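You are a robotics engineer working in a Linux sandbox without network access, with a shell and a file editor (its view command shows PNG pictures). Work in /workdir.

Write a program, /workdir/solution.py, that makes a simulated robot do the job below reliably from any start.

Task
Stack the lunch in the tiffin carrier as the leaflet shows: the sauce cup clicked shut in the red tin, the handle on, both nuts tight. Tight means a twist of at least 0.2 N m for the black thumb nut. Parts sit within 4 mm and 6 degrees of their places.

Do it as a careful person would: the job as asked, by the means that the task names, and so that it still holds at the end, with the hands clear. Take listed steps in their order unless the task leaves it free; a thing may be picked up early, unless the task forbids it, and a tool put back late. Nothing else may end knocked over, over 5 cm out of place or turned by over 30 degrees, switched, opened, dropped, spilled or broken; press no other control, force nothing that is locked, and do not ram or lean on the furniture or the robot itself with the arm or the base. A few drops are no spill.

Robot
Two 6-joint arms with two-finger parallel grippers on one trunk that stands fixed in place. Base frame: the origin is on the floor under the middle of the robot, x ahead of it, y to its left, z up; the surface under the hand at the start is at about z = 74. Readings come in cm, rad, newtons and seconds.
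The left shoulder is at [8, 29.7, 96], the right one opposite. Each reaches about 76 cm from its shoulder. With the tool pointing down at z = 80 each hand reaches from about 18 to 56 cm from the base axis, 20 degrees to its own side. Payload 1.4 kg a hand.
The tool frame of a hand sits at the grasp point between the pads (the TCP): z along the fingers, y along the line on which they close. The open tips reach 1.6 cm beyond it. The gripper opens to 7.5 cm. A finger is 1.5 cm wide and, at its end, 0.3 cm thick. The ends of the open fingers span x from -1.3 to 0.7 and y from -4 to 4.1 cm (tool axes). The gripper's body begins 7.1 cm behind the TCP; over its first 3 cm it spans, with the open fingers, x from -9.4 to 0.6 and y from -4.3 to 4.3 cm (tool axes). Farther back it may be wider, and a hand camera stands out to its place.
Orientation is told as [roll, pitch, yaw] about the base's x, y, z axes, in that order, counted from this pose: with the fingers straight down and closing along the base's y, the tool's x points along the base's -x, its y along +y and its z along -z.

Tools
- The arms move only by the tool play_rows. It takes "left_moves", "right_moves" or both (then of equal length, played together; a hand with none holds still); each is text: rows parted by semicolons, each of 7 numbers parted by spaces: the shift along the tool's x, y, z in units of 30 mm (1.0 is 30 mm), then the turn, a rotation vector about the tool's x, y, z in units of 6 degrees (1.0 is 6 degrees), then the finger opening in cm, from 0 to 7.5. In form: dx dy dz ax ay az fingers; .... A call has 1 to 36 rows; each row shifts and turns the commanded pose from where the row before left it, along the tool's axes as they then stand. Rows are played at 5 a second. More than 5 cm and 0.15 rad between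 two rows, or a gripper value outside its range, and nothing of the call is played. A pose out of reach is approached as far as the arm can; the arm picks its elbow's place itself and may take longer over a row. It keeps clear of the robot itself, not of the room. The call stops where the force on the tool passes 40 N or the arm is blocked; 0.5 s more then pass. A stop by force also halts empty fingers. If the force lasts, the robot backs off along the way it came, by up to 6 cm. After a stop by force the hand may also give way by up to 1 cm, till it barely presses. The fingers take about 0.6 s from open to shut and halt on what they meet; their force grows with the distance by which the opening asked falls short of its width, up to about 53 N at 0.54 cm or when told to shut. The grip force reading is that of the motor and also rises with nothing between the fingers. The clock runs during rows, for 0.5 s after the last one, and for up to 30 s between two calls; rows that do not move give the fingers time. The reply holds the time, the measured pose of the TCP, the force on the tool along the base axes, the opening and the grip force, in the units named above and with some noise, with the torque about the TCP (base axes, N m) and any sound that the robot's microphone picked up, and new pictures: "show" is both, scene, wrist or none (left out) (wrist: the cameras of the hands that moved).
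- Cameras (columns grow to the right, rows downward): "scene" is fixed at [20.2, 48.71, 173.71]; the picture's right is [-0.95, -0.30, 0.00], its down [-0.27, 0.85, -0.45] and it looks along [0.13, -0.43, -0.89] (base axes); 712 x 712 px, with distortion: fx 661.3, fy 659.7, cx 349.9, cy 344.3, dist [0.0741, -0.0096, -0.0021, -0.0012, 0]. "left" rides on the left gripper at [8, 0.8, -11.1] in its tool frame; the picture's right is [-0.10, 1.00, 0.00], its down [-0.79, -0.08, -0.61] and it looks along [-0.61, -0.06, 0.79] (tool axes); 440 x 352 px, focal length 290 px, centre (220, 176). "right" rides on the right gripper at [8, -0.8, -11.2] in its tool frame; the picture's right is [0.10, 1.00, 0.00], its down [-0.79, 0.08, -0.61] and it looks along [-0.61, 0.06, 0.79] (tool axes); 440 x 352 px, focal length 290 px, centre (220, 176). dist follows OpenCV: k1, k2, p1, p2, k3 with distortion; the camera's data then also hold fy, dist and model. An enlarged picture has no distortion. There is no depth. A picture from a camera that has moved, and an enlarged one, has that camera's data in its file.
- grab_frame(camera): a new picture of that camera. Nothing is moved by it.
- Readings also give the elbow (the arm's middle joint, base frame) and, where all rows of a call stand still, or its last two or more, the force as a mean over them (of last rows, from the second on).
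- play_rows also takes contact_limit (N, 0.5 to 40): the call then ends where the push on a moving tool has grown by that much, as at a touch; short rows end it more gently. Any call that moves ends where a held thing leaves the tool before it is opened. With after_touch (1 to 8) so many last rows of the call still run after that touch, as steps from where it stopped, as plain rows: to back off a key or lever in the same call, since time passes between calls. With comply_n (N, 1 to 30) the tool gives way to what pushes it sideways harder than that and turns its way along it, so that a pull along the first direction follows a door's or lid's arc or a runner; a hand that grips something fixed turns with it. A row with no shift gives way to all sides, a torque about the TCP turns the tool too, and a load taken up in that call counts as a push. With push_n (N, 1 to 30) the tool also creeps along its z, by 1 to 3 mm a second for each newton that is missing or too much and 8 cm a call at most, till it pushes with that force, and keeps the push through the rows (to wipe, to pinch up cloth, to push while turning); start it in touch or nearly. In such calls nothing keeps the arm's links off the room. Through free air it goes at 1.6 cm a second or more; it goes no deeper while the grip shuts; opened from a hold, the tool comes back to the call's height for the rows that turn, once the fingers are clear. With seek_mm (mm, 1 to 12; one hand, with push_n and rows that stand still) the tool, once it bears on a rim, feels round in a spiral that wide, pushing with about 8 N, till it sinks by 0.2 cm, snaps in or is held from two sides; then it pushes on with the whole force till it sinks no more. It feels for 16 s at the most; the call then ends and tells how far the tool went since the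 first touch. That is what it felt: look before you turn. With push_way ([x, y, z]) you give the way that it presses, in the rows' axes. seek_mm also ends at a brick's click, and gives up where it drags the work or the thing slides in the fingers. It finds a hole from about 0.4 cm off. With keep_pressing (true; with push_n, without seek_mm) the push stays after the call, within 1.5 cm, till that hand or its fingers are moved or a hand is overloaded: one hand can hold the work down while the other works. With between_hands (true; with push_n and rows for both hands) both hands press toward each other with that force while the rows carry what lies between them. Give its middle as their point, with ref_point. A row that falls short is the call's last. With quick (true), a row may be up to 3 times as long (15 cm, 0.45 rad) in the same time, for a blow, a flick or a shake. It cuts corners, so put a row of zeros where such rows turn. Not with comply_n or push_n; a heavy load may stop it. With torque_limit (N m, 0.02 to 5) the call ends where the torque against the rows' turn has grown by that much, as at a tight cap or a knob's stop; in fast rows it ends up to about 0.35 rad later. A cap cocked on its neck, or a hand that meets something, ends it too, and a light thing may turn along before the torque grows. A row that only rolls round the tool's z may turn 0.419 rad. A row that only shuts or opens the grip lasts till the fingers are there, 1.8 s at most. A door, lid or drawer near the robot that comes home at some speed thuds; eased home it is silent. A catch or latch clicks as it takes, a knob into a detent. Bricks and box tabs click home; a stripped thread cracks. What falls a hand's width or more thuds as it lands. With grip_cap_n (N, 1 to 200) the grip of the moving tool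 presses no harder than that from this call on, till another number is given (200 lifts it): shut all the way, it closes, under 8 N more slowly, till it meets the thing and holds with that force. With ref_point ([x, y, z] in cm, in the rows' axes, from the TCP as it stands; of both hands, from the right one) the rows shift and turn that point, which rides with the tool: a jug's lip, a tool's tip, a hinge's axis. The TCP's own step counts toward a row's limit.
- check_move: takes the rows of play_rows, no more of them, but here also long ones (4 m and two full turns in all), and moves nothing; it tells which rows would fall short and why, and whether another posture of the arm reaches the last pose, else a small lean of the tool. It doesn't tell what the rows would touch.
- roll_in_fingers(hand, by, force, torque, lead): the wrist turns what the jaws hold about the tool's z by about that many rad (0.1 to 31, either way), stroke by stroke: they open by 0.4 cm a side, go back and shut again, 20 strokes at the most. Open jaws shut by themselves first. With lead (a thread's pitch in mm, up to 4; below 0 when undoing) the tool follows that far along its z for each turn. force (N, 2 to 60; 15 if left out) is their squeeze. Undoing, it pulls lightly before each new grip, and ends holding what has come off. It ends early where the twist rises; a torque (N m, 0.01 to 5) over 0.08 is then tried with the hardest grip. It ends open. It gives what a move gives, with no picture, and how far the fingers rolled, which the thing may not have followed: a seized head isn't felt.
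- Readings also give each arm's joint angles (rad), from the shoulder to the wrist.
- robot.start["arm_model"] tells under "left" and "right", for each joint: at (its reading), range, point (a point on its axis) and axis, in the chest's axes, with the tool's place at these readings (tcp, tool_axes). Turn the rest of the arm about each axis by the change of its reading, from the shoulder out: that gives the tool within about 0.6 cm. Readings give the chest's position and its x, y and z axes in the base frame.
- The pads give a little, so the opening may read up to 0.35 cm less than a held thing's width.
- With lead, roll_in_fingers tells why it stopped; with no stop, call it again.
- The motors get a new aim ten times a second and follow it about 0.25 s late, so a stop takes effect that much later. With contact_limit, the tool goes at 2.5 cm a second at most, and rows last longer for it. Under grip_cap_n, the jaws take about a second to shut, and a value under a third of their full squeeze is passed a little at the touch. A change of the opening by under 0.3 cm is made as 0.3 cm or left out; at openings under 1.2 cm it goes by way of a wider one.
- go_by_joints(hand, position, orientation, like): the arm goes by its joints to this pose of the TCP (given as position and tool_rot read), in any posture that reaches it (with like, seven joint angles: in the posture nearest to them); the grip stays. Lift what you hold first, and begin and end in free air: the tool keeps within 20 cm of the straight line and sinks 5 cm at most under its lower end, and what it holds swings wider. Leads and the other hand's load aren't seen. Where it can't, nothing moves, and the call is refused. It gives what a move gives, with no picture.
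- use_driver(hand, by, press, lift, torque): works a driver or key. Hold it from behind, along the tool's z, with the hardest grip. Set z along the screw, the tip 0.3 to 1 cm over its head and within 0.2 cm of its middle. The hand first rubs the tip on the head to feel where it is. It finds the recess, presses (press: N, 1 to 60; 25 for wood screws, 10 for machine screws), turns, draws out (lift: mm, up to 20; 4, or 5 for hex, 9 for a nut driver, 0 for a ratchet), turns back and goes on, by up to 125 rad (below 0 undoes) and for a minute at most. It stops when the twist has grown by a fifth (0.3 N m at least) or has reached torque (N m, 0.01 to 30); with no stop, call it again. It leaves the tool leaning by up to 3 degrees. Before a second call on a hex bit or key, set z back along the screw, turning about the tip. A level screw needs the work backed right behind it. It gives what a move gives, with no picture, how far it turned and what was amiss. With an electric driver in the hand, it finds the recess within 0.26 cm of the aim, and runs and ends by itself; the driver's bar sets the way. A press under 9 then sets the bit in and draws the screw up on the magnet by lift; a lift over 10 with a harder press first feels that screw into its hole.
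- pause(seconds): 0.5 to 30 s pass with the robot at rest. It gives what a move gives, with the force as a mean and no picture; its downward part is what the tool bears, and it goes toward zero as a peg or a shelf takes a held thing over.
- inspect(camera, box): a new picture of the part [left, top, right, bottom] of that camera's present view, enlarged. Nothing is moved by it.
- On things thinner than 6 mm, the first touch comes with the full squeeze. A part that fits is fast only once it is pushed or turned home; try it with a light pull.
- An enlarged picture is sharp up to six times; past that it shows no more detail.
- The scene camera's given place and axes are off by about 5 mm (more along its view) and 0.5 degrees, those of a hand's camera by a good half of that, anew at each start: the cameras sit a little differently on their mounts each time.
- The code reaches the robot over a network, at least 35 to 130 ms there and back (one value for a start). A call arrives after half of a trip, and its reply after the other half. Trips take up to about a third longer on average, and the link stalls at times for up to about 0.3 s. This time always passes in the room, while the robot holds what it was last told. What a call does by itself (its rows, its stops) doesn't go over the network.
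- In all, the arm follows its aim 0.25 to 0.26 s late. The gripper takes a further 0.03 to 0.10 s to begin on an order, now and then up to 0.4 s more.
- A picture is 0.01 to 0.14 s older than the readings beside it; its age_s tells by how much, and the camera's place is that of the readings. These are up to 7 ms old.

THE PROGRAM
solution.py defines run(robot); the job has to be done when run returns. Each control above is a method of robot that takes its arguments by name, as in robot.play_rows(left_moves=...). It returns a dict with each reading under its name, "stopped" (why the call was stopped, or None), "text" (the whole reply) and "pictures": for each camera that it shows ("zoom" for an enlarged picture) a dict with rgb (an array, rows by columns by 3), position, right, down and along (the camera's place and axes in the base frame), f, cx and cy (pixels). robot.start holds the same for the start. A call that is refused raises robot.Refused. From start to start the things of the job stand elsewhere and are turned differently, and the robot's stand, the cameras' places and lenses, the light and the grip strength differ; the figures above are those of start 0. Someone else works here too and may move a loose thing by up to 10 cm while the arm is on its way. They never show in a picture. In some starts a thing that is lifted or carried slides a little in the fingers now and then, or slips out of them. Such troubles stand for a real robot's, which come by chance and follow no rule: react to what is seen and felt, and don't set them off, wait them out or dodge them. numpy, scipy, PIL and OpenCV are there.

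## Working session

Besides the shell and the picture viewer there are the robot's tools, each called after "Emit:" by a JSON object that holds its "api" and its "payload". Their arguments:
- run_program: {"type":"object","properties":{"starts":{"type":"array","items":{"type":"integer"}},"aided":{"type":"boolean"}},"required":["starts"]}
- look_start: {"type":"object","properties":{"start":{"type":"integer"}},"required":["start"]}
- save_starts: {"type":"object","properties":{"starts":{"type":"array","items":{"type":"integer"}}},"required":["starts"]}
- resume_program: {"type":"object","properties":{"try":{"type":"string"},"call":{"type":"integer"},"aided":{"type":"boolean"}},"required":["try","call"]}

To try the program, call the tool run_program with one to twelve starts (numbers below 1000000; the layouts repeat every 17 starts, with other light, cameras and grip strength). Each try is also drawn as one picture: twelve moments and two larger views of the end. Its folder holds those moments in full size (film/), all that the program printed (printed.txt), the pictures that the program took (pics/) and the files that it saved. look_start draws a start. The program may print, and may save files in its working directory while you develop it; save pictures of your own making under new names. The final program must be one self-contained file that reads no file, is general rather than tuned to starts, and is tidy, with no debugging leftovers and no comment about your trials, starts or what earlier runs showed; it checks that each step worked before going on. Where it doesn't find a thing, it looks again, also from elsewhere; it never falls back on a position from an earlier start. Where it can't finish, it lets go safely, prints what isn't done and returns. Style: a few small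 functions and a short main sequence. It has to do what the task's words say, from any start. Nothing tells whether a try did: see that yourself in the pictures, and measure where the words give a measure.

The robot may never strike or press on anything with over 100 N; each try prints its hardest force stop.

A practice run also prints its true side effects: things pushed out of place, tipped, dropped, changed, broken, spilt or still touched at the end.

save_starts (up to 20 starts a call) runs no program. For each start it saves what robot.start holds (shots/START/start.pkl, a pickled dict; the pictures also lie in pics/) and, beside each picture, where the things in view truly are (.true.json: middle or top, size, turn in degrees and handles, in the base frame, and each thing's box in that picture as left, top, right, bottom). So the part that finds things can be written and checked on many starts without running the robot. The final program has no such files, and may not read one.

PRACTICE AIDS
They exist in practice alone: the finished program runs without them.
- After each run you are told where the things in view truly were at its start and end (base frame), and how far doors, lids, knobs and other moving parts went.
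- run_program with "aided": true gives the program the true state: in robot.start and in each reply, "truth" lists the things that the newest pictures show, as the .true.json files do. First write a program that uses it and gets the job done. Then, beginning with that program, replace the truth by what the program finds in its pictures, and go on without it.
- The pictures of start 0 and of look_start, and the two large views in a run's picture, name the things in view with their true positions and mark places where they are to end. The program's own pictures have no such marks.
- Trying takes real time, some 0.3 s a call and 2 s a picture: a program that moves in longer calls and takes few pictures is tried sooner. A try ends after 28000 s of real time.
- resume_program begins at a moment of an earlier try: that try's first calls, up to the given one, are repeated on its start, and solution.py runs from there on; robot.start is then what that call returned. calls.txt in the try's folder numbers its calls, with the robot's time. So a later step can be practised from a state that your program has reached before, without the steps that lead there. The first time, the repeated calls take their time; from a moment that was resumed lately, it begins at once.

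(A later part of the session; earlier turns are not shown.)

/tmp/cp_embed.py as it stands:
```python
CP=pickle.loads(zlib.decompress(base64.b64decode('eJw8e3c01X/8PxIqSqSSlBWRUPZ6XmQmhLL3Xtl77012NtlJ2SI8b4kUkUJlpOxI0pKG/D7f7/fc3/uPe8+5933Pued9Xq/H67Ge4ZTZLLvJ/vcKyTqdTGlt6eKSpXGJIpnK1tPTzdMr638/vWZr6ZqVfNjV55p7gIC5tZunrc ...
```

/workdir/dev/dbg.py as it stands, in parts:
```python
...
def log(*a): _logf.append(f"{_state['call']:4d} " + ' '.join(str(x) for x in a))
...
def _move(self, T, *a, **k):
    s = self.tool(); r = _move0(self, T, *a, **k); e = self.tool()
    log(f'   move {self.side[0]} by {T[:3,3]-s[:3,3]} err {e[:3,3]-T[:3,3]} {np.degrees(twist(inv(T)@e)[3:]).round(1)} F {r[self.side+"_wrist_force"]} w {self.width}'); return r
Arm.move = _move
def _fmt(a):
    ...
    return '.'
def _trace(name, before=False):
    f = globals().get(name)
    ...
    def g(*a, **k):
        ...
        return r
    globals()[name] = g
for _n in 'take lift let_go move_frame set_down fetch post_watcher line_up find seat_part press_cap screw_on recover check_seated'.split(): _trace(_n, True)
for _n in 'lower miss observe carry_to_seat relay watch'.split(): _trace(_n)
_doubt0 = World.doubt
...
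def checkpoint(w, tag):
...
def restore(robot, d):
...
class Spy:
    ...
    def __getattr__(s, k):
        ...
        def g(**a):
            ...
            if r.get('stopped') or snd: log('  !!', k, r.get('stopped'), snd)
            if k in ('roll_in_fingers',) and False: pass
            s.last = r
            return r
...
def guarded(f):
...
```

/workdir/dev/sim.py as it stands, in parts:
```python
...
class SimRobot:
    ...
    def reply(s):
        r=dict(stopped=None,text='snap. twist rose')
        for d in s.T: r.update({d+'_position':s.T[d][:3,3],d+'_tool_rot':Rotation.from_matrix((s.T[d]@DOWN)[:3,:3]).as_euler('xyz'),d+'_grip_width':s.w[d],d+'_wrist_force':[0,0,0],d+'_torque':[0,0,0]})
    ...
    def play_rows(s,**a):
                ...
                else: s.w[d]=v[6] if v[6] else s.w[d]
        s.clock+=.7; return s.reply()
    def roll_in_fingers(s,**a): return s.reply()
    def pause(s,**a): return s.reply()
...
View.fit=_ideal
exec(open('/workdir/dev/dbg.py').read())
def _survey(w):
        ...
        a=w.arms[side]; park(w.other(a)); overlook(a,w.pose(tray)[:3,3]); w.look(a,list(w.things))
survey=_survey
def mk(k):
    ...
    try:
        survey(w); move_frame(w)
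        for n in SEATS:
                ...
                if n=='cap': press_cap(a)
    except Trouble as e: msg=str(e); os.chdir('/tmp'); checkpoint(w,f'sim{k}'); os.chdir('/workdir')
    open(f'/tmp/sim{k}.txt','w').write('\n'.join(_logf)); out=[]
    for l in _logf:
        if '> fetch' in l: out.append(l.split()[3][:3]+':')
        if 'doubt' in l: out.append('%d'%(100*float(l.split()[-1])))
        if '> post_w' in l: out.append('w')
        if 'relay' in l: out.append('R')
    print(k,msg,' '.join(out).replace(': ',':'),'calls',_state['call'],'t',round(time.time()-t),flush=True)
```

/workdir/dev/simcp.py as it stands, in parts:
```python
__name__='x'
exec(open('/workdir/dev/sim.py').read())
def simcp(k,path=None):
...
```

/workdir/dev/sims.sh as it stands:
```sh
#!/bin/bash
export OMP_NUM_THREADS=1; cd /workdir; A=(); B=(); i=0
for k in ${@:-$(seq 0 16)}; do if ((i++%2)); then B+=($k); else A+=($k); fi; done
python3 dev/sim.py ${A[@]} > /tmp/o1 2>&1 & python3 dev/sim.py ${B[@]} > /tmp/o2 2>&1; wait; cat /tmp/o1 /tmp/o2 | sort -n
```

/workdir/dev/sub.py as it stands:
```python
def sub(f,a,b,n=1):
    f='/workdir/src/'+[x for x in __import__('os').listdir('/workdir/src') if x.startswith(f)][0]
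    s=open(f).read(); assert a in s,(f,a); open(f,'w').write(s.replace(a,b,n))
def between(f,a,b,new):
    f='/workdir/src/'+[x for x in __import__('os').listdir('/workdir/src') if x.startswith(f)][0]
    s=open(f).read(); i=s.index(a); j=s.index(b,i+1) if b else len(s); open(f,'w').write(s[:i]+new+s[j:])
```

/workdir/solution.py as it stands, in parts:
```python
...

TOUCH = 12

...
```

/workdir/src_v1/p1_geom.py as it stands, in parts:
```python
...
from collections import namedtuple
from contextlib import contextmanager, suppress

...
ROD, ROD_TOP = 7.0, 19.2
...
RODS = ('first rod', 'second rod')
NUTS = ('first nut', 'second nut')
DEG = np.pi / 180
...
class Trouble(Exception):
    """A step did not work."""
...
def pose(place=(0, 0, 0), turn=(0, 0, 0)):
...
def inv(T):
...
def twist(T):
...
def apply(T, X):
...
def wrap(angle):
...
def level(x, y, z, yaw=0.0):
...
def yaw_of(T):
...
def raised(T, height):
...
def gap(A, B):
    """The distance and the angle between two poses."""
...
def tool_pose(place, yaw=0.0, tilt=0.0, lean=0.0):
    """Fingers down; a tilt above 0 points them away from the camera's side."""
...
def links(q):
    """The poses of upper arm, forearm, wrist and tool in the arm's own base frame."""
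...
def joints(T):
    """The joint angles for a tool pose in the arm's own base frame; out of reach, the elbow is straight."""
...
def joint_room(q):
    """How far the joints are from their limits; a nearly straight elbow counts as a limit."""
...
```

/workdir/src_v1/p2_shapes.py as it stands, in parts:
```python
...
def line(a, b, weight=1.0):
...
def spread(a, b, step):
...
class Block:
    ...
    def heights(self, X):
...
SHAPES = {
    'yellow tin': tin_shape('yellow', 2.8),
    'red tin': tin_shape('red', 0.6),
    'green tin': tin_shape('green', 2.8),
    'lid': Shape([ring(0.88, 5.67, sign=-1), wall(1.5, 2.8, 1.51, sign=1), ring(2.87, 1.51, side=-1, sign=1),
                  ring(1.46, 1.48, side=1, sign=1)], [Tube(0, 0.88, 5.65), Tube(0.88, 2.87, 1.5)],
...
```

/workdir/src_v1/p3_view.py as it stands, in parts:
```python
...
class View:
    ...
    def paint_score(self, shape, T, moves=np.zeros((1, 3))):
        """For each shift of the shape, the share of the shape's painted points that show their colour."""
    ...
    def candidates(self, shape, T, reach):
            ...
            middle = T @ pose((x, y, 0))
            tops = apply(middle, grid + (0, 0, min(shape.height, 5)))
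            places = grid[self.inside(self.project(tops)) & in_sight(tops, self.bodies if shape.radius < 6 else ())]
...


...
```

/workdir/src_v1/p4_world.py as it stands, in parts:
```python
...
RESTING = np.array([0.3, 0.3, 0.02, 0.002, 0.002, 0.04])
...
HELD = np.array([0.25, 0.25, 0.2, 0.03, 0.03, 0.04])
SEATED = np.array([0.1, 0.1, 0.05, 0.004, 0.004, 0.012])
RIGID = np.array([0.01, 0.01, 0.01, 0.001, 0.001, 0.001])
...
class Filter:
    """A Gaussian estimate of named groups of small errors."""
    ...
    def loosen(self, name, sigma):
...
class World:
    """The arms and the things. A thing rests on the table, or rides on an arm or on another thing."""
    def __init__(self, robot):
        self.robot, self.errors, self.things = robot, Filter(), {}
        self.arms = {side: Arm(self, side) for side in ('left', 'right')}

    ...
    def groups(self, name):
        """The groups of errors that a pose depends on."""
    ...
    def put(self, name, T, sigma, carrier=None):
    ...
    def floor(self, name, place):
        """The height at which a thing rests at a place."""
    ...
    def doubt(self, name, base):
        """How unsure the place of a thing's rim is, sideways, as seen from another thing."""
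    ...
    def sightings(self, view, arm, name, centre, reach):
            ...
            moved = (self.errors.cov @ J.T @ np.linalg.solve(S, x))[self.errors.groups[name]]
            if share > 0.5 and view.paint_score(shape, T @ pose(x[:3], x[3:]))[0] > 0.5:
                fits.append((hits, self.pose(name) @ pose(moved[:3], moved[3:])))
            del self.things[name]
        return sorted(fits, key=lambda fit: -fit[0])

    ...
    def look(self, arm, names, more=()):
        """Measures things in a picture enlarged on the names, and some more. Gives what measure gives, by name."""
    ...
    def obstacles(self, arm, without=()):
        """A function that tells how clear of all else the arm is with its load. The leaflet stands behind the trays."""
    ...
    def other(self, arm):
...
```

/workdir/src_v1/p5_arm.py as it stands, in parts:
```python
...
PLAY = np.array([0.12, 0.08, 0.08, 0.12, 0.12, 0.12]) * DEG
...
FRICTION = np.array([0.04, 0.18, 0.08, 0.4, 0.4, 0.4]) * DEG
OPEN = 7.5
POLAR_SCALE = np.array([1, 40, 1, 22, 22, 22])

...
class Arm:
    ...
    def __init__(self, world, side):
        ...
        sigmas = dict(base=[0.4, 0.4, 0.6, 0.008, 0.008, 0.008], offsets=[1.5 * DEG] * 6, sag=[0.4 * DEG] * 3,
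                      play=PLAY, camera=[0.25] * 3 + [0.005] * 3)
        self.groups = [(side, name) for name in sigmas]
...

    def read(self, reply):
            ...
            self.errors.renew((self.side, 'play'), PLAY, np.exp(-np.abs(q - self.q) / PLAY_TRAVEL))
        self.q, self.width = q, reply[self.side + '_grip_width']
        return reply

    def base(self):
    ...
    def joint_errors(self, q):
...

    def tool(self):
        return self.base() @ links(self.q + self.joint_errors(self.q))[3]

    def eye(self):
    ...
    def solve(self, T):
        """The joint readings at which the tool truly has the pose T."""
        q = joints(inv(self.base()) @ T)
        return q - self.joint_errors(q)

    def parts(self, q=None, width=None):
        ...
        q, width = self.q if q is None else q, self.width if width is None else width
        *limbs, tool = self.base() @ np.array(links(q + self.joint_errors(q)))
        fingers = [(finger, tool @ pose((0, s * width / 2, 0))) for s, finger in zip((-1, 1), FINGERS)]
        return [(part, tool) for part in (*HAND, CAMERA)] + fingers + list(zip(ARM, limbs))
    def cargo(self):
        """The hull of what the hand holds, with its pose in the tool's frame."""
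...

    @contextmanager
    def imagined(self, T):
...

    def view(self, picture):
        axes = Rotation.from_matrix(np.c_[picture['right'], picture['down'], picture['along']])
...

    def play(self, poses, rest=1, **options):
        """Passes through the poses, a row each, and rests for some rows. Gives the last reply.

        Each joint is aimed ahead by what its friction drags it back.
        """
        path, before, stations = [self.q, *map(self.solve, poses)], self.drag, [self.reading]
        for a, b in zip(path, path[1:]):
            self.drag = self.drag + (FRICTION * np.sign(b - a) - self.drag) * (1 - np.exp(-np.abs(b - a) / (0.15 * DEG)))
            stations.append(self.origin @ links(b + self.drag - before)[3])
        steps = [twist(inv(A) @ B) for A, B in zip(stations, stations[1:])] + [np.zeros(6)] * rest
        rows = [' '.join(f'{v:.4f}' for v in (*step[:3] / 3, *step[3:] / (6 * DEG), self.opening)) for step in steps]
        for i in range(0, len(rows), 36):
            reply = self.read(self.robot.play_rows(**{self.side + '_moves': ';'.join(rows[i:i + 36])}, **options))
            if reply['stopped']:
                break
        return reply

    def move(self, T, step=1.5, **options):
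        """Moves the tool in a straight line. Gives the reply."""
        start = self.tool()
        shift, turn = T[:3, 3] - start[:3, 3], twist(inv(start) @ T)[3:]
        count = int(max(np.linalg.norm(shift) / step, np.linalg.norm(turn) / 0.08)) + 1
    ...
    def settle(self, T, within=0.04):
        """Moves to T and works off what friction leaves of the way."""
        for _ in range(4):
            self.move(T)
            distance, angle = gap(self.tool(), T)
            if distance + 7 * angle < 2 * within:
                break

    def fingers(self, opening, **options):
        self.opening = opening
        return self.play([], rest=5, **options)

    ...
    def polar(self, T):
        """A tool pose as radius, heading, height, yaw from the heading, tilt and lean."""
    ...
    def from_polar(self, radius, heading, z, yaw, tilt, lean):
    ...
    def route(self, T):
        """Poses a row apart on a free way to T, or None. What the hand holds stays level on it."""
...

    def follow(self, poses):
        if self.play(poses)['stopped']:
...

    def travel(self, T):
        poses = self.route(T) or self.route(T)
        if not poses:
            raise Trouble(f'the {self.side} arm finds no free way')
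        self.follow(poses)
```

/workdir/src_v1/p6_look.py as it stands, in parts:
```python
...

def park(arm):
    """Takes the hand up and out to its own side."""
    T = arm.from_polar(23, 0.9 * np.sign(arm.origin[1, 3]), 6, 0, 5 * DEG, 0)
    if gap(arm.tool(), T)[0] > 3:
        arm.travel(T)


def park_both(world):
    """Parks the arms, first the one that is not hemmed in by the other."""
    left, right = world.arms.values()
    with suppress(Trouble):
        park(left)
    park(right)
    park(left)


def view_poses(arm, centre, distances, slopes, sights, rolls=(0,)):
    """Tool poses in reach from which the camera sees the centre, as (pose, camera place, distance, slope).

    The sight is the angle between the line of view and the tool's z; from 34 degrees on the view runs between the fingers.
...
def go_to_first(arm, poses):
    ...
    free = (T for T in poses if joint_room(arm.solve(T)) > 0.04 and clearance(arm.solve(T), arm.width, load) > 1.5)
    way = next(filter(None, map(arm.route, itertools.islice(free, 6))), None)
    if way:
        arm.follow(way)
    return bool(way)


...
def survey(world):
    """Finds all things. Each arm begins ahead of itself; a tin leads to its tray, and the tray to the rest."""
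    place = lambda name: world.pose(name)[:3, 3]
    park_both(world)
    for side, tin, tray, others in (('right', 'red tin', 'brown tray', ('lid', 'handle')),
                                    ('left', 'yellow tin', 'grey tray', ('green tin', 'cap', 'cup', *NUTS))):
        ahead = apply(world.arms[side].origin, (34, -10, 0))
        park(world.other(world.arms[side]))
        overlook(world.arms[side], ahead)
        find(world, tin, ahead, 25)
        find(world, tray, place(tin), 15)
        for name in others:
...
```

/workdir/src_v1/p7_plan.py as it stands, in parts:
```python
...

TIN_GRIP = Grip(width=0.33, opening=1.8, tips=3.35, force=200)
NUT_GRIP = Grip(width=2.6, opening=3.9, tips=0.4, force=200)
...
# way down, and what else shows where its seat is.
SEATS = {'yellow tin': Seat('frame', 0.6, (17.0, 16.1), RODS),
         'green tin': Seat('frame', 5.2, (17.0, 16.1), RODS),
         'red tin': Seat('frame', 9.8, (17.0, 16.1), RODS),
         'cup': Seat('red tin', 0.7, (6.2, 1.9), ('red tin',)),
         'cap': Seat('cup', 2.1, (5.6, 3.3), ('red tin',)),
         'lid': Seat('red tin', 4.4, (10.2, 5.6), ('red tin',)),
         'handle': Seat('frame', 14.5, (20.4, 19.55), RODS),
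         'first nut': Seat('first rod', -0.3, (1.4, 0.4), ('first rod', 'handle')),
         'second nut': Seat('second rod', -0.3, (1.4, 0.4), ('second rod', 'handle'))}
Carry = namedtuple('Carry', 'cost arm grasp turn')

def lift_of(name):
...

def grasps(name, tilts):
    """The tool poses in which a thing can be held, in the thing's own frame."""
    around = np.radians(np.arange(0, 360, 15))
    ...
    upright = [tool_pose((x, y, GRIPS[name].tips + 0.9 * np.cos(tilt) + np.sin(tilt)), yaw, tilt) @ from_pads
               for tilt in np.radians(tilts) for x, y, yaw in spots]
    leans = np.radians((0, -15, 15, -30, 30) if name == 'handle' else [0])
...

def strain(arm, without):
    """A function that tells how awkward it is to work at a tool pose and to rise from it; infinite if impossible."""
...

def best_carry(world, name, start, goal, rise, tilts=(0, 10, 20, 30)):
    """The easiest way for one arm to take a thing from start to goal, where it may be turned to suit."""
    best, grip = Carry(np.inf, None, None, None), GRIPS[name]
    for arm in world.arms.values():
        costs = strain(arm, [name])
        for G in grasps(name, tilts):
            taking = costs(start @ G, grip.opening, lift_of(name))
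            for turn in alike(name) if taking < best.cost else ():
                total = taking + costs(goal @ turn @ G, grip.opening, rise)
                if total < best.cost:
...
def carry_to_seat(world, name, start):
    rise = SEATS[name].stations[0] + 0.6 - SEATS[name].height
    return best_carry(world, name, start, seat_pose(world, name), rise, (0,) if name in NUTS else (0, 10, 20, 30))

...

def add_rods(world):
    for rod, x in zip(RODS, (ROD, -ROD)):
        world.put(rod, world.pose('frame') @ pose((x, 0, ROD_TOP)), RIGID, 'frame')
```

```bash
cd /workdir; cat > /tmp/ed.py <<'E'
exec(open('/workdir/dev/sub.py').read())
# ---- view: places that known things take up are no candidates
sub('p3',"tops = apply(middle, grid + (0, 0, min(shape.height, 5)))","tops = apply(middle, grid + (0, 0, min(0.8 * shape.height, 4.5)))")
# ---- world
sub('p4',"SEATED = ","CREPT = np.array([0.02, 0.02, 0.08, 0.003, 0.003, 0.003])\nSLID = np.array([0.3, 0.3, 0.6, 0.05, 0.05, 0.08])\nSEATED = ")
sub('p4',"        self.robot, self.errors, self.things = robot, Filter(), {}\n","        self.robot, self.errors, self.things, self.homes, self.snaps = robot, Filter(), {}, {}, 0\n")
sub('p4',"            if share > 0.5 and view.paint_score(shape, T @ pose(x[:3], x[3:]))[0] > 0.5:\n                fits.append((hits, self.pose(name) @ pose(moved[:3], moved[3:])))\n            del self.things[name]\n",
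"""            place = self.pose(name) @ pose(moved[:3], moved[3:])
            del self.things[name]
            taken = any(gap(self.pose(other), place)[0] < 2 for other in self.things if SHAPES[other] is shape)
            if share > 0.5 and not taken and view.paint_score(shape, T @ pose(x[:3], x[3:]))[0] > 0.5:
                fits.append((hits, place))
""")
# ---- arm
sub('p5',"play=PLAY, camera=[0.25] * 3 + [0.005] * 3)","play=PLAY, hand=[0.12] * 3, camera=[0.3] * 3 + [0.005] * 3)")
sub('p5',"        self.q, self.width = q, reply[self.side + '_grip_width']\n","        self.q, self.width = q, reply[self.side + '_grip_width']\n        self.world.snaps += 'heard' in reply['text'] and 'snap' in reply['text'].split('heard')[-1]\n")
sub('p5',"        return self.base() @ links(self.q + self.joint_errors(self.q))[3]\n","        return self.frames(self.q)[3]\n")
sub('p5',"    def tool(self):","""    def frames(self, q):
        \"\"\"The true poses of upper arm, forearm, wrist and tool at the joint readings q.\"\"\"
        *limbs, tool = self.base() @ np.array(links(q + self.joint_errors(q)))
        return *limbs, tool @ pose(self.errors[self.side, 'hand'])

    def tool(self):""")
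sub('p5',"q = joints(inv(self.base()) @ T)","q = joints(inv(self.base()) @ T @ pose(-self.errors[self.side, 'hand']))")
sub('p5',"        *limbs, tool = self.base() @ np.array(links(q + self.joint_errors(q)))\n        fingers","        *limbs, tool = self.frames(q)\n        fingers")
between('p5',"    @contextmanager","    def view(self","")
between('p5',"    def play(self","    def move(self",'''    def play(self, poses, rest=1, **options):
        """Passes through the poses, a row each, and rests for some rows. Tells whether a limit among the options stopped it.

        Each joint is aimed ahead by what its friction drags it back.
        """
        path, before, stations, rows = [self.q, *map(self.solve, poses)], self.drag, [self.reading], []
        for a, b in zip(path, path[1:]):
            self.drag = self.drag + (FRICTION * np.sign(b - a) - self.drag) * (1 - np.exp(-np.abs(b - a) / (0.15 * DEG)))
            stations.append(self.origin @ links(b + self.drag - before)[3])
        for step in [twist(inv(A) @ B) for A, B in zip(stations, stations[1:])] + [np.zeros(6)] * rest:
            count = int(max(np.linalg.norm(step[:3]) / 4.5, np.linalg.norm(step[3:]) / 0.145)) + 1
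            rows += [' '.join(f'{v:.4f}' for v in (*step / ROW_UNITS / count, self.opening))] * count
        for i in range(0, len(rows), 36):
            stop = self.read(self.robot.play_rows(**{self.side + '_moves': ';'.join(rows[i:i + 36])}, **options))['stopped']
            if stop and not {'contact_limit', 'torque_limit', 'push_n'} & set(options):
                raise Trouble(stop)
            if stop:
                return True
        return False

''')
sub('p5',"POLAR_SCALE = ","ROW_UNITS = np.array([3, 3, 3, 6 * DEG, 6 * DEG, 6 * DEG])\nPOLAR_SCALE = ")
sub('p5','"""Moves the tool in a straight line. Gives the reply."""','"""Moves the tool in a straight line."""')
sub('p5',"""            self.move(T)
            distance, angle = gap(self.tool(), T)
            if distance + 7 * angle < 2 * within:
                break
""","""            distance, angle = gap(self.tool(), T)
            if distance + 7 * angle > 2 * within:
                self.move(T)
""")
sub('p5',"        return self.play([], rest=5, **options)","        self.play([], rest=5, **options)")
between('p5',"    def follow(self",None,'''    def travel(self, T):
        """Goes to T on a free way. Tells whether there was one."""
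        poses = self.route(T)
        if poses:
            self.play(poses)
        return bool(poses)

    def withdraw(self, least=0):
        """Rises straight up until the hand and its load are clear of all things."""
        clearance, load, now = self.world.obstacles(self, [self.world.other(self).side]), self.cargo(), self.tool()
        for rise in range(least, 20):
            q = self.solve(raised(now, rise))
            if clearance(q, self.width, load) > 1.8 or joint_room(q) < min(0.02, joint_room(self.q)):
                break
        if rise:
            self.move(raised(now, rise), 0.8)
''')
# ---- looking
between('p6',"def park(arm)","def view_poses",'''def park(arm):
    """Takes the hand up and out to its own side. Tells whether it got there."""
    T = arm.from_polar(23, 0.9 * np.sign(arm.origin[1, 3]), 6, 0, 5 * DEG, 0)
    return gap(arm.tool(), T)[0] < 3 or arm.travel(T)


def park_both(world):
    """Parks the arms, first the one that is not hemmed in by the other."""
    for arm in 2 * list(world.arms.values()):
        park(arm)


def go(arm, T):
    """Travels to T; if need be, the other arm makes way."""
    if not (arm.travel(T) or park(arm.world.other(arm)) and (arm.travel(T) or arm.travel(T))):
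        raise Trouble(f'the {arm.side} arm finds no free way')


''')
sub('p6',"""    way = next(filter(None, map(arm.route, itertools.islice(free, 6))), None)
    if way:
        arm.follow(way)
    return bool(way)
""","""    return any(map(arm.travel, itertools.islice(free, 6)))
""")
sub('p6',"""    place = lambda name: world.pose(name)[:3, 3]
    park_both(world)
""","""    place = lambda name: world.pose(name)[:3, 3]
    world.things.clear()
    park_both(world)
    for arm in world.arms.values():
        world.look(arm, [arm.side])
""")
sub('p6',"""        overlook(world.arms[side], ahead)
""","""        overlook(world.arms[side], ahead)
        world.look(world.arms[side], [side])
""")
sub('p6','"""Finds all things. Each arm begins ahead of itself; a tin leads to its tray, and the tray to the rest."""','''"""Finds the fingers in their cameras, then all things.

    Each arm begins ahead of itself; a tin leads to its tray, and the tray to the rest.
    """''')
# ---- planning
sub('p7',"opening=1.8","opening=2.4")
sub('p7',"(17.0, 16.1)","(21.2, 16.25)",3)
sub('p7',"(6.2, 1.9)","(7.2, 1.9)"); sub('p7',"(5.6, 3.3)","(6.4, 3.3)"); sub('p7',"(10.2, 5.6)","(11.4, 5.6)"); sub('p7',"14.5, (20.4, 19.55)","14.45, (21.2, 19.65)")
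sub('p7',"-0.3, (1.4, 0.4)","-0.7, (2.0, 0.4)",2)
sub('p7',"rise = SEATS[name].stations[0] + 0.6 - SEATS","rise = SEATS[name].stations[0] - SEATS")
between('p7',"def strain(","def best_carry",'''def strain(arm, name):
    """A function that tells how awkward it is to grip a thing at a tool pose and to rise from there; infinite if impossible."""
    clearance, grip, known = arm.world.obstacles(arm, [arm.world.other(arm).side, name]), GRIPS[name], {}

    def cost(T, rise):
        qs = [arm.solve(raised(T, h)) for h in (0, rise / 2, rise)]
        room = min(map(joint_room, qs))
        if room < 0.04:
            return np.inf
        free = min([clearance(q, grip.opening) for q in qs] + [clearance(qs[0], grip.width)])
        crowding = 0.1 * max(38 - arm.world.other(arm).distance(T[:3, 3]), 0)
        return 0.1 / room + 0.5 / free + (1 + T[2, 2]) * 3 + crowding if free > 0.15 else np.inf

    def remembered(T, rise):
        key = (*T.round(2).ravel(), rise)
        if key not in known:
            known[key] = cost(T, rise)
        return known[key]
    return remembered


''')
sub('p7',"best, grip = Carry(np.inf, None, None, None), GRIPS[name]","best = Carry(np.inf, None, None, None)")
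sub('p7',"strain(arm, [name])","strain(arm, name)"); sub('p7',"start @ G, grip.opening, lift_of","start @ G, lift_of"); sub('p7',"turn @ G, grip.opening, rise","turn @ G, rise")
between('p7',"def add_rods",None,'''def add_rods(world):
    for rod, x in zip(RODS, (ROD, -ROD)):
        world.put(rod, world.pose('frame') @ pose((x, 0, ROD_TOP)), RIGID, 'frame')


def nut_grasp(yaw):
    return tool_pose((0, 0, 2.2), yaw)


def stroke(arm, nut):
    """The longest run of grasps through which the hand can turn a seated nut clockwise and touch nothing else."""
    clearance, low = arm.world.obstacles(arm, [nut, arm.world.other(arm).side]), seat_pose(arm.world, nut, NUT_DOWN)

    def free(yaw):
        qs = [arm.solve(raised(low @ nut_grasp(yaw), h)) for h in (0, 3)]
        return min(map(joint_room, qs)) > 0.08 and clearance(qs[0], NUT_STROKE_OPENING) > 0.4
    yaws = arm.polar(low)[1] - yaw_of(low) + np.radians(np.arange(180, -180, -5))
    return [nut_grasp(yaw) for yaw in max([list(run) for ok, run in itertools.groupby(yaws, free) if ok] + [[]], key=len)]
''')
sub('p7',"Carry = namedtuple","NUT_DOWN, NUT_STROKE_OPENING = -1.3, 3.7\nCarry = namedtuple")
E
python3 /tmp/ed.py
cat > src/p8_skills.py <<'E'


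# ---------------------------------------------------------------- handling

TOUCH = 12


def holds(arm, name):
    return GRIPS[name].width * 0.8 - 0.12 < arm.width < GRIPS[name].width + 0.35


def spread_fingers(arm):
    """Opens the empty hand wide where there is room, so that its camera has a free view."""
    if arm.opening < OPEN and arm.world.obstacles(arm)(arm.q, OPEN) > 0.8:
        arm.fingers(OPEN)


def approach(arm, name, G, opening):
    """Brings the open fingers down to the pose G on a thing, which the hand's camera measures on the way."""
    world, planned, seen = arm.world, arm.world.pose(name), []
    arm.fingers(opening)
    go(arm, raised(planned @ G, lift_of(name)))
    for height in (lift_of(name), lift_of(name) - 1.7):
        arm.settle(raised(world.pose(name) @ G, height), 0.15)
        world.errors.loosen('frame' if name in stack(world) else name, RESTING / 2)
        seen.append(world.look(arm, [name], stack(world) if name in stack(world) else ())[name])
        if seen[-1] is False or seen == [None, None] or gap(world.pose(name), planned)[0] > 1.5:
            raise Trouble(f'the {name} is not where it was')
    arm.settle(raised(world.pose(name) @ G, height), 0.08)
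    if arm.move(world.pose(name) @ G, 0.5, contact_limit=TOUCH):
        raise Trouble(f'the fingers met something at the {name}')
    arm.settle(world.pose(name) @ G, 0.06)


def grip(arm, name, force):
    arm.fingers(0, grip_cap_n=force)
    if not holds(arm, name):
        raise Trouble(f'the fingers missed the {name}')


def take(arm, name, G):
    """Grips a thing with the tool at G on it."""
    world = arm.world
    approach(arm, name, G, GRIPS[name].opening)
    grip(arm, name, GRIPS[name].force)
    if name == 'frame' or name not in stack(world):
        world.homes[name] = world.pose(name)
    world.put(name, world.pose(name), HELD, arm.side)


def sight(world, name, eyes, marks=()):
    """Measures a part, and with marks the stack too. If the part is not where it was, it is sought a little farther off.

    Gives what measure gives for the part, and whether the stack was seen.
    """
    for slack in (CREPT, SLID):
        world.errors.loosen(name, slack)
        looks = [world.look(eye, [name, *marks], stack(world) if marks else ()) for eye in eyes]
        verdicts = [look[name] for look in looks if look[name] is not None]
        if any(verdicts):
            break
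    return max(verdicts, default=None), any(look[thing] for look in looks for thing in look if thing != name)


def check_hold(arm, name):
    if not holds(arm, name) or sight(arm.world, name, [arm])[0] is False:
        raise Trouble(f'the {name} has slipped')


def pick_up(arm, name, G):
    take(arm, name, G)
    arm.withdraw(3)
    check_hold(arm, name)


def tool_for(arm, name, T):
    """The tool pose that gives the held thing the pose T."""
    return T @ inv(arm.world.pose(name)) @ arm.tool()


def lower(arm, name, T, heights):
    """Lowers the held thing through these heights over the pose T, until it touches."""
    any(arm.move(tool_for(arm, name, raised(T, height)), 0.4, contact_limit=TOUCH) for height in heights)


def let_go(arm, name, T, carrier=None):
    """Opens the fingers on a thing that now rests at T, and rises from it."""
    arm.fingers(GRIPS[name].opening)
    arm.world.put(name, T, HELD if carrier else RESTING, carrier)
    arm.withdraw(int(lift_of(name)))
    spread_fingers(arm)


def set_down(arm, name, spot):
    """Puts the held thing down on a free spot."""
    go(arm, tool_for(arm, name, raised(spot, 4)))
    arm.world.errors.loosen(name, HELD)
    sight(arm.world, name, [arm])
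    arm.settle(tool_for(arm, name, raised(spot, 2)), 0.15)
    lower(arm, name, spot, (0.6, 0.2, 0))
    let_go(arm, name, spot)


def within_reach(world, name):
    """How a part can be carried to its seat. If no arm reaches both, it is first handed on by way of free spots."""
    for _ in range(4):
        park_both(world)
        carry = carry_to_seat(world, name, world.pose(name))
        if carry.arm:
            return carry
        spot, carry = relay(world, name)
        pick_up(carry.arm, name, carry.grasp)
        set_down(carry.arm, name, spot @ carry.turn)
    raise Trouble(f'the {name} is out of reach')


def stack(world):
    """The frame and what is on it."""
    return [name for name in world.things if 'frame' in world.groups(name)]


def post_watcher(carry, name, elsewhere=False):
    """Brings the other arm's camera to where it sees the part come down on its seat, out of the carrying arm's way."""
    arm, world, seat = carry.arm, carry.arm.world, SEATS[name]
    watcher, kept = world.other(arm), (arm.q, world.things[name])
    way = [seat_pose(world, name, height) @ carry.turn for height in spread(seat.height, seat.stations[0], 4)]
    spread_fingers(watcher)
    arm.planned = [part for T in (*way, raised(world.pose(name), 3)) for part in arm.parts(arm.solve(T @ carry.grasp))]
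    station = seat_pose(world, name, seat.stations[1]) @ carry.turn
    arm.q, world.things[name] = arm.solve(station @ carry.grasp), (None, station)
    views = good_views(watcher, [name, *seat.marks], elsewhere)
    arm.q, world.things[name] = kept
    try:
        go_to_first(watcher, views)
    finally:
        arm.planned = []


def observe(arm, name):
    return sight(arm.world, name, (arm, arm.world.other(arm)), SEATS[name].marks)


def miss(world, name, T):
    """How far a part's two ends are from those of the pose T: sideways, and in height."""
    ends = np.array([(x, 0, 3) for x in (-1, 1)]) * (min(SHAPES[name].radius, ROD), 0, SHAPES[name].period > 0)
    off = apply(world.pose(name), ends) - apply(T, ends)
    return np.linalg.norm(off[:, :2], axis=1).max(), np.abs(off[:, 2]).max()


def line_up(carry, name, height, within):
    """Steers the held part to a height over its seat. Where one line of view leaves doubt, the watcher takes another."""
    arm, world = carry.arm, carry.arm.world
    goal = lambda: seat_pose(world, name, height) @ carry.turn
    for attempt in range(10):
        arm.settle(tool_for(arm, name, goal()), 0.7 * within)
        seen = observe(arm, name)
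        if not holds(arm, name) or seen[0] is False:
            raise Trouble(f'the {name} has slipped')
        if not all(seen) or world.doubt(name, SEATS[name].base) > within + 0.015 * (attempt + 1):
            post_watcher(carry, name, elsewhere=True)
            seen = observe(arm, name)
        aside, above = miss(world, name, goal())
        if all(seen) and aside < within + 0.005 * attempt and above < within + 0.1:
            return
    raise Trouble(f'the {name} could not be lined up')


def descend(carry, name, heights, within):
    """Lowers the held part through these heights over its seat, and checks that it got there."""
    arm, world = carry.arm, carry.arm.world
    lower(arm, name, seat_pose(world, name, 0) @ carry.turn, heights)
    world.errors.loosen(name, HELD)
    world.errors.loosen('frame', RESTING / 4)
    if observe(arm, name)[0] is False or max(miss(world, name, seat_pose(world, name, heights[-1]) @ carry.turn)) > within:
        raise Trouble(f'the {name} was caught on its way down')
E
cat > src/p9_job.py <<'E'


# ---------------------------------------------------------------- the steps of the job

def move_frame(world, name):
    """Draws the frame by one rod to where the hands reach its top."""
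    park_both(world)
    start = world.pose(name)
    for goal in stands(world):
        carry = best_carry(world, name, start, goal, lift_of(name))
        if carry.arm:
            break
    else:
        raise Trouble('the frame is out of reach')
    arm, goal = carry.arm, goal @ carry.turn
    take(arm, name, carry.grasp)
    shift, turn = goal[:3, 3] - start[:3, 3], wrap(yaw_of(goal) - yaw_of(start))
    way = [pose(shift * t) @ start @ level(0, 0, 0, turn * t) @ carry.grasp
           for t in np.linspace(0, 1, 2 + int(np.linalg.norm(shift) + 14 * abs(turn)))]
    arm.move(raised(way[0], 1.2), 0.5)
    arm.play([raised(T, 1.2) for T in way])
    arm.move(way[-1], 0.4)
    let_go(arm, name, goal)
    world.errors.loosen(name, 2 * RESTING)
    watch(arm, [name])
    if not world.look(arm, [name])[name]:
        find(world, name, goal[:3, 3], 10)
    if gap(world.pose(name), goal)[0] > 2.5:
        raise Trouble('the frame did not come along')
    add_rods(world)


def seated(world, name):
    """Whether a part sits in its place, as far as it has been measured."""
    T, seat = world.pose(name), seat_pose(world, name)
    aside = min(miss(world, name, seat @ turn)[0] for turn in alike(name))
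    return aside < 0.4 and -0.9 < T[2, 3] - seat[2, 3] < 0.25 and T[2, 2] > np.cos(4 * DEG)


def check_seated(arm, name):
    """Makes sure that a part that was let go sits in its place."""
    world = arm.world
    world.errors.loosen('frame', RESTING / 2)
    for attempt in range(3):
        if attempt:
            watch(world.other(arm), [name], elsewhere=True)
        if all(observe(arm, name)) and seated(world, name):
            T = world.pose(name)
            return world.put(name, level(*T[:2, 3], seat_pose(world, name)[2, 3], yaw_of(T)), SEATED, 'frame')
    raise Trouble(f'the {name} does not sit right')


def seat_part(world, name):
    """Takes a part, lines it up over its seat and lets it down there."""
    carry, seat = within_reach(world, name), SEATS[name]
    arm, (high, low) = carry.arm, seat.stations
    post_watcher(carry, name)
    world.errors.loosen('frame', RESTING / 2)
    seen = set(world.look(world.other(arm), stack(world)).values())
    if False in seen and True not in seen:
        raise Trouble('the frame is not where it was')
    world.look(world.other(arm), seat.marks, stack(world))
    pick_up(arm, name, carry.grasp)
    go(arm, tool_for(arm, name, seat_pose(world, name, high) @ carry.turn))
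    world.errors.loosen(name, HELD)
    line_up(carry, name, high, 0.25)
    line_up(carry, name, low, 0.06)
    if seat.base == 'frame':
        descend(carry, name, low - np.array([0.5, 1.1, 1.9]), 0.7)
        low -= 1.9
    descend(carry, name, [*spread(low, seat.height + 0.6, 4)[1:], *seat.height + np.array([0.2, 0, 0])], 0.6)
    let_go(arm, name, seat_pose(world, name) @ carry.turn, 'frame')
    check_seated(arm, name)


def press_cap(world):
    """Presses the cap home with the shut fingers, harder each time until it snaps."""
    _, arm, G, _ = best_carry(world, 'cap', world.pose('cap'), world.pose('cap'), lift_of('cap'))
    if not arm:
        raise Trouble('the cap is out of reach')
    G = pose((0, 0, SHAPES['cap'].height + 0.6) - apply(G, (0, 0, 1.6))) @ G
    approach(arm, 'cap', G, GRIPS['cap'].opening)
    arm.fingers(0, grip_cap_n=200)
    over = arm.tool()
    for force in (12, 20, 30):
        if not world.snaps:
            arm.play([], rest=15, push_n=force, push_way=(-over[2, :3]).round(3).tolist())
    if not world.snaps:
        arm.move(raised(over, -3), 0.1, contact_limit=35)
    arm.settle(raised(over, 5), 0.3)
    spread_fingers(arm)
    if not world.snaps:
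        raise Trouble('the cap did not click shut')


def tighten(world, nut):
    """Screws a nut down stroke by stroke, until the twist has stopped two strokes in a row."""
    park_both(world)
    arm, grasps = max(((arm, stroke(arm, nut)) for arm in world.arms.values()), key=lambda option: len(option[1]))
    if len(grasps) < 7:
        raise Trouble(f'there is no room to turn the {nut}')
    height = lambda: world.pose(nut)[2, 3] - seat_pose(world, nut, 0)[2, 3]
    world.put(nut, seat_pose(world, nut, height()), SEATED, 'frame')
    approach(arm, nut, grasps[0], NUT_STROKE_OPENING)
    stops, lead = 0, np.linspace(0, 0.002 * len(grasps), len(grasps))
    for _ in range(700 // len(grasps)):
        grip(arm, nut, 25)
        forth = [raised(world.pose(nut) @ G, -down) for G, down in zip(grasps, lead)]
        stops = stops + 1 if arm.play(forth[1:], torque_limit=TIGHT) else 0
        arm.fingers(NUT_STROKE_OPENING)
        reached = int(np.argmin([gap(arm.tool(), T)[1] for T in forth]))
        arm.play(forth[reached::-1])
        world.errors.loosen('frame', RESTING / (1 if stops else 4))
        world.errors.loosen(nut, CREPT)
        if not world.look(arm, [nut, 'handle'], stack(world))[nut]:
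            raise Trouble(f'the {nut} is not where it was')
        if stops == 2:
            break
        arm.settle(world.pose(nut) @ grasps[0], 0.06)
    arm.withdraw(3)
    spread_fingers(arm)
    if stops < 2 or height() > NUT_DOWN + 0.3:
        raise Trouble(f'the {nut} did not come down tight')


def install(world, name):
    if name not in stack(world) or not seated(world, name):
        seat_part(world, name)
    if name == 'cap' and not world.snaps:
        press_cap(world)
    if name in NUTS:
        tighten(world, name)


# ---------------------------------------------------------------- when a step goes wrong

def free_hands(world):
    """Puts back what the hands hold and parks them."""
    for arm in world.arms.values():
        for name in world.load(arm):
            if holds(arm, name) and name != 'frame':
                arm.withdraw()
                set_down(arm, name, world.homes[name])
            else:
                T = world.pose(name)
                let_go(arm, name, T if seated_over(world, name) else level(*T[:2, 3], world.floor(name, T[:3, 3]), yaw_of(T)))
        if arm.opening == 0:
            arm.fingers(min(arm.width + 1.2, OPEN))
        arm.withdraw()
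        spread_fingers(arm)
    park_both(world)


def seated_over(world, name):
    return name in SEATS and np.linalg.norm((world.pose(name) - seat_pose(world, name))[:2, 3]) < 2


def find_again(world, name):
    """Measures the frame and a part anew: where they were, else the part on its seat or on the table around."""
    world.errors.cov *= 2
    arm, parts = nearest_arm(world, world.pose('frame')[:3, 3]), [part for part in stack(world) if part != name]
    if len(set(parts) - {'frame', *RODS}):
        for slack in (2, 6, 12):
            watch(arm, parts[-1:], elsewhere=slack > 2)
            world.errors.loosen('frame', slack * RESTING * (1, 1, 0, 0, 0, 1))
            if sum(map(bool, world.look(arm, parts).values())) > 1:
                break
    else:
        for rod in RODS:
            world.things.pop(rod, None)
        find(world, 'frame', world.pose('frame')[:3, 3], 12)
        add_rods(world)
    if name != 'frame':
        last = world.pose(name)
        if seated_over(world, name):
            world.put(name, level(*seat_pose(world, name)[:3, 3], yaw_of(last)), SLID, 'frame')
            for attempt in range(3):
                watch(arm, [name], elsewhere=attempt > 0)
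                seen = sight(world, name, [arm], SEATS[name].marks)[0]
            if seen:
                return
        find(world, name, last[:3, 3], 12)


def persist(world, step, name):
    """Does a step; after a trouble it frees the hands, looks again and repeats it. Tells whether it came off."""
    for attempt in range(6):
        try:
            if attempt:
                free_hands(world)
                if name:
                    find_again(world, name)
            step(world, name)
            return True
        except (Trouble, world.robot.Refused) as trouble:
            print(f'Trouble: {trouble}')
    return False


def run(robot):
    world = World(robot)
    steps = [('finding the things', lambda world, _: survey(world), None), ('the frame', move_frame, 'frame')]
    steps += [(f'the {name}', install, name) for name in SEATS] + [('checking the first nut', install, NUTS[0])]
    while steps and persist(world, *steps[0][1:]):
        del steps[0]
    persist(world, lambda world, _: free_hands(world), None)
    print('Not done: ' + ', '.join(step[0] for step in steps) if steps else 'The lunch is packed.')
E
sed -i 's/^TOUCH = 12/TOUCH, TIGHT = 12, 0.3/' src/p8_skills.py; sed -i 's/from contextlib import contextmanager, suppress//' src/p1_geom.py; head -16 src/p1_geom.py
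```

```text
"""Stacks the lunch in the tiffin carrier. Lengths are in cm, angles in rad, forces in N.

Wire models of the things are fitted to the hand cameras' pictures. A Kalman filter folds the fits
into one estimate of where the things are and how far the arms' readings are off.
"""
import itertools
from collections import namedtuple


import cv2
import numpy as np
from scipy.spatial import ConvexHull
from scipy.spatial.transform import Rotation

TABLE = 74.0
TRAY_FLOOR, TRAY_HALF = 0.4, 14.5
```

```bash
cd /workdir; cat > /tmp/ed.py <<'E'
exec(open('/workdir/dev/sub.py').read())
sub('p1',"from collections import namedtuple\n\n\n","from collections import namedtuple\n\n")
sub('p4',"self.homes, self.snaps = robot, Filter(), {}, {}, 0","self.homes, self.clicked = robot, Filter(), {}, {}, False")
sub('p5',"        self.world.snaps += 'heard' in reply['text'] and 'snap' in reply['text'].split('heard')[-1]\n","        self.world.clicked |= 'snap' in reply['text']\n")
sub('p9',"world.snaps","world.clicked",9)
sub('p7',"for h in (0, 3)]","for h in (0, 4.3)]")
sub('p8',"        if any(verdicts):","        if any(verdicts) or not verdicts:")
sub('p8',"(arm.q, world.things[name])","(arm.q, arm.width, world.things[name])")
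sub('p8',"    arm.q, world.things[name] = arm.solve(station @ carry.grasp), (None, station)","    arm.q, arm.width, world.things[name] = arm.solve(station @ carry.grasp), GRIPS[name].width, (None, station)")
sub('p8',"    arm.q, world.things[name] = kept","    arm.q, arm.width, world.things[name] = kept")
sub('p9',"np.array([0.2, 0, 0])], 0.6)","np.array([0.2, 0, 0])], 0.4)")
sub('p9',"""    world.put(nut, seat_pose(world, nut, height()), SEATED, 'frame')
""","""    upright = lambda: level(*world.pose(nut)[:3, 3], yaw_of(world.pose('frame')))
    world.put(nut, upright(), SEATED, 'frame')
""")
sub('p9',"raised(world.pose(nut) @ G, -down)","raised(upright() @ G, -down)")
sub('p9',"arm.settle(world.pose(nut) @ grasps[0]","arm.settle(upright() @ grasps[0]")
sub('p9',"if holds(arm, name) and name != 'frame':","if arm.width > 0.12 and name != 'frame':")
sub('p9',"""        find(world, 'frame', world.pose('frame')[:3, 3], 12)
        add_rods(world)
    if name != 'frame':
""","""        find(world, 'frame', world.pose('frame')[:3, 3], 12)
    if name != 'frame':
        add_rods(world)
""")
between('p9',"def persist(",None,'''def persist(world, step, *names):
    """Does a step; after a trouble it frees the hands, looks again and repeats it. Tells whether it came off."""
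    for attempt in range(6):
        try:
            if attempt:
                free_hands(world)
                for name in names:
                    find_again(world, name)
            step(world, *names)
            return True
        except (Trouble, world.robot.Refused) as trouble:
            print(f'Trouble: {trouble}')
    return False


STEPS = [(survey,), (move_frame, 'frame'), *((install, name) for name in SEATS), (tighten, NUTS[0])]


def run(robot):
    world = World(robot)
    undone = list(itertools.dropwhile(lambda step: persist(world, *step), STEPS))
    persist(world, free_hands)
    for step, *names in undone:
        print('Not done:', step.__name__, *names)
''')
E
python3 /tmp/ed.py
python3 - <<'E'
s=open('/workdir/dev/dbg.py').read()
s=s.replace('''F {r[self.side+"_wrist_force"]} w''','''F {self.robot.last.get(self.side+"_wrist_force")} w''')
s=s.replace("'take lift let_go move_frame set_down fetch post_watcher line_up find seat_part press_cap screw_on recover check_seated'","'approach check_hold let_go move_frame set_down within_reach post_watcher line_up descend find seat_part press_cap tighten free_hands find_again check_seated go grip'")
s=s.replace("'lower miss observe carry_to_seat relay watch'","'miss sight carry_to_seat relay watch'")
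s=s.replace("            if k in ('roll_in_fingers',) and False: pass\n","            if 'torque_limit' in a: log('  turn', r['right_torque' if 'right_moves' in a else 'left_torque'], r['right_wrist_force' if 'right_moves' in a else 'left_wrist_force'])\n")
s=s.replace("    globals()[name] = g\n","    g.__name__ = name; globals()[name] = g\n")
s+='''
_seated0 = seated
def seated(w, n):
    global miss
    m = miss; miss = _miss0; r = _seated0(w, n); miss = m
    log('  seated', n, r, (inv(seat_pose(w, n)) @ w.pose(n))[:3, 3], 'tilt %.1f' % np.degrees(np.arccos(min(1, w.pose(n)[2, 2])))); return r
_stroke0 = stroke
def stroke(arm, n):
    r = _stroke0(arm, n); log('  stroke', arm.side, len(r)); return r
STEPS = [(globals()[s[0].__name__], *s[1:]) for s in STEPS]
_persist0 = persist
def persist(w, step, *names):
    _state['world'] = w; i = [k for k, s in enumerate(STEPS) if s == (step, *names)]
    if i: checkpoint(w, 'step%d' % i[0])
    if step is move_frame: log('SURVEY', {n: _fmt(w.pose(n)) for n in w.things})
    return _persist0(w, step, *names)
_run0 = run
def run(robot, first=0):
    global World
    spy = Spy(robot)
    if 'CP' in globals():
        w = restore(spy, CP); first = FIRST
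        for a in w.arms.values(): a.read(robot.start if 'left_position' in robot.start else robot.pause(seconds=0.5))
    else: w = World(spy)
    def go():
        undone = list(itertools.dropwhile(lambda step: persist(w, *step), STEPS[first:])); persist(w, free_hands)
        print('UNDONE' if undone else 'ALL DONE', [(s[0].__name__, *s[1:]) for s in undone][:1])
    guarded(go)
'''
s=s.replace("def _trace(name","_miss0 = miss\ndef _trace(name")
open('/workdir/dev/dbg.py','w').write(s)
s=open('/workdir/dev/sim.py').read()
s=s.replace("r=dict(stopped=None,text='snap. twist rose')","r=dict(stopped=None,text='')")
s=s.replace("        s.clock+=.7; return s.reply()","""        s.clock+=.7; r=s.reply()
        if 'push_n' in a: r['text']='snap'
        if 'torque_limit' in a:
            w=s.world; d=[d for d in s.T if d+'_moves' in a][0]; n=min(NUTS,key=lambda n:gap(w.pose(n),w.arms[d].tool())[0])
            if w.pose(n)[2,3]<seat_pose(w,n,-1.25)[2,3]: r['stopped']='torque'
            else: w.put(n,raised(w.pose(n),-.2),SEATED,'frame')
        return r""")
s=s.replace("survey=_survey","survey=_survey; STEPS[0]=(survey,)")
i=s.index("        survey(w); move_frame(w)"); j=s.index("    except Trouble as e: msg")
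s=s[:i]+"        for st in STEPS: st[0](w,*st[1:])\n        free_hands(w)\n"+s[j:]
s=s.replace("'> fetch'","'> within_reach'").replace("        if 'relay' in l:","        if ' stroke ' in l: out.append(l.split()[2][0]+l.split()[3])\n        if 'no route' in l: out.append('x')\n        if 'relay' in l:")
open('/workdir/dev/sim.py','w').write(s)
E
timeout 570 dev/sims.sh 0 1 2 3 6 12
```

```text
0 the cap is not where it was yel:w 10 8 w gre:w 14 7 w red:w 10 9 w cup:w 3 2 cap:w 3 2 calls 231 t 51
1 ok yel:w 12 9 w gre:w 8 7 red:w 9 7 cup:w 3 2 cap:w 3 2 lid:x w 6 3 han:w 7 6 fir:w 6 5 l13 r0 sec:R w 5 4 l0 r13 l13 r0 calls 495 t 135
2 ok yel:w 12 10 w gre:w 12 8 w red:w 5 5 cup:w 3 2 cap:w 3 2 lid:w 5 3 han:w 14 10 w fir:w 13 12 w l0 r27 sec:R w 6 5 l0 r14 l0 r27 calls 495 t 111
3 ok yel:w 9 7 gre:w 10 8 w red:w 5 5 cup:w 3 3 cap:w 3 2 lid:x x w 11 4 han:w 15 11 w fir:R w 5 4 l0 r23 sec:R w x 11 9 w l0 r14 l0 r23 calls 520 t 184
6 there is no room to turn the first nut yel:w 9 8 w gre:w 12 10 w red:w 8 7 cup:w 5 4 cap:w 3 2 lid:x x x x w 7 3 han:w 7 6 fir:w 6 5 l4 r0 calls 337 t 154
12 the second nut is out of reach yel:w 12 9 w gre:w 8 7 red:w 9 7 cup:w 3 2 cap:w 3 2 lid:w 5 3 han:w 16 12 w fir:w 6 5 l11 r0 sec:R calls 383 t 119
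```

```bash
cd /workdir; cat > /tmp/ed.py <<'E'
exec(open('/workdir/dev/sub.py').read())
sub('p7',"""def nut_grasp(yaw):
    return tool_pose((0, 0, 2.2), yaw)
""","""def nut_grasp(yaw):
    \"\"\"With this tilt the wrist stands over the nut, and the backs of the fingers pass the handle.\"\"\"
    return tool_pose((0, 0, 1.55), yaw, 15 * DEG) @ pose((0.15, 0, -0.7))
""")
sub('p7',", rise, (0,) if name in NUTS else (0, 10, 20, 30))",", rise)")
sub('p7',"def best_carry(world, name, start, goal, rise, tilts=(0, 10, 20, 30)):","def best_carry(world, name, start, goal, rise):")
sub('p7',"grasps(name, tilts):\n    \"\"\"","grasps(name):\n    \"\"\""); sub('p7',"grasps(name, tilts)","grasps(name)"); sub('p7',"np.radians(tilts)","np.radians((0, 10, 20, 30))")
sub('p8',"""    world, planned, seen = arm.world, arm.world.pose(name), []
""","""    world, planned, company = arm.world, arm.world.pose(name), stack(arm.world) * (name in stack(arm.world))
""")
between('p8',"        world.errors.loosen('frame' if name in stack","            raise Trouble(f'the {name} is not where","""        world.errors.loosen('frame' if company else name, RESTING / 2)
        seen = world.look(arm, [name], company)
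        if seen[name] is False or not any(seen.values()) or gap(world.pose(name), planned)[0] > 1.5:
""")
E
python3 /tmp/ed.py; timeout 578 dev/sims.sh 0 4 6 12 8 9
```

```text
0 the cap is not where it was yel:w 10 8 w gre:w 14 7 w red:w 10 9 w cup:w 3 2 cap:w 3 2 calls 229 t 54
4 ok yel:w 10 7 w gre:w 9 6 red:w 10 8 w cup:w 3 2 cap:w 3 2 x lid:w 4 3 han:w 6 5 fir:w 3 3 l0 r13 sec:w 4 3 l14 r11 l0 r13 calls 470 t 90
6 ok yel:w 9 8 w gre:x w 12 10 w red:w 8 7 cup:w 5 4 cap:w 3 2 lid:x w 7 3 han:w 7 6 fir:w 7 5 l12 r0 sec:w 3 3 l0 r12 l12 r0 calls 469 t 142
8 the cap is not where it was yel:w 10 7 w gre:w 14 7 w red:w 8 6 cup:w 3 2 cap:w 3 2 calls 223 t 57
9 the cap is not where it was yel:w x x w 11 w gre:w 10 7 w red:w 9 7 cup:w 3 3 cap:w 3 2 calls 224 t 83
12 the second nut is out of reach yel:w 12 9 w gre:w 8 7 red:w 9 7 cup:w 3 2 cap:w 3 2 lid:w 5 3 han:w 16 12 w fir:w 5 4 l13 r6 sec:R calls 381 t 105
```

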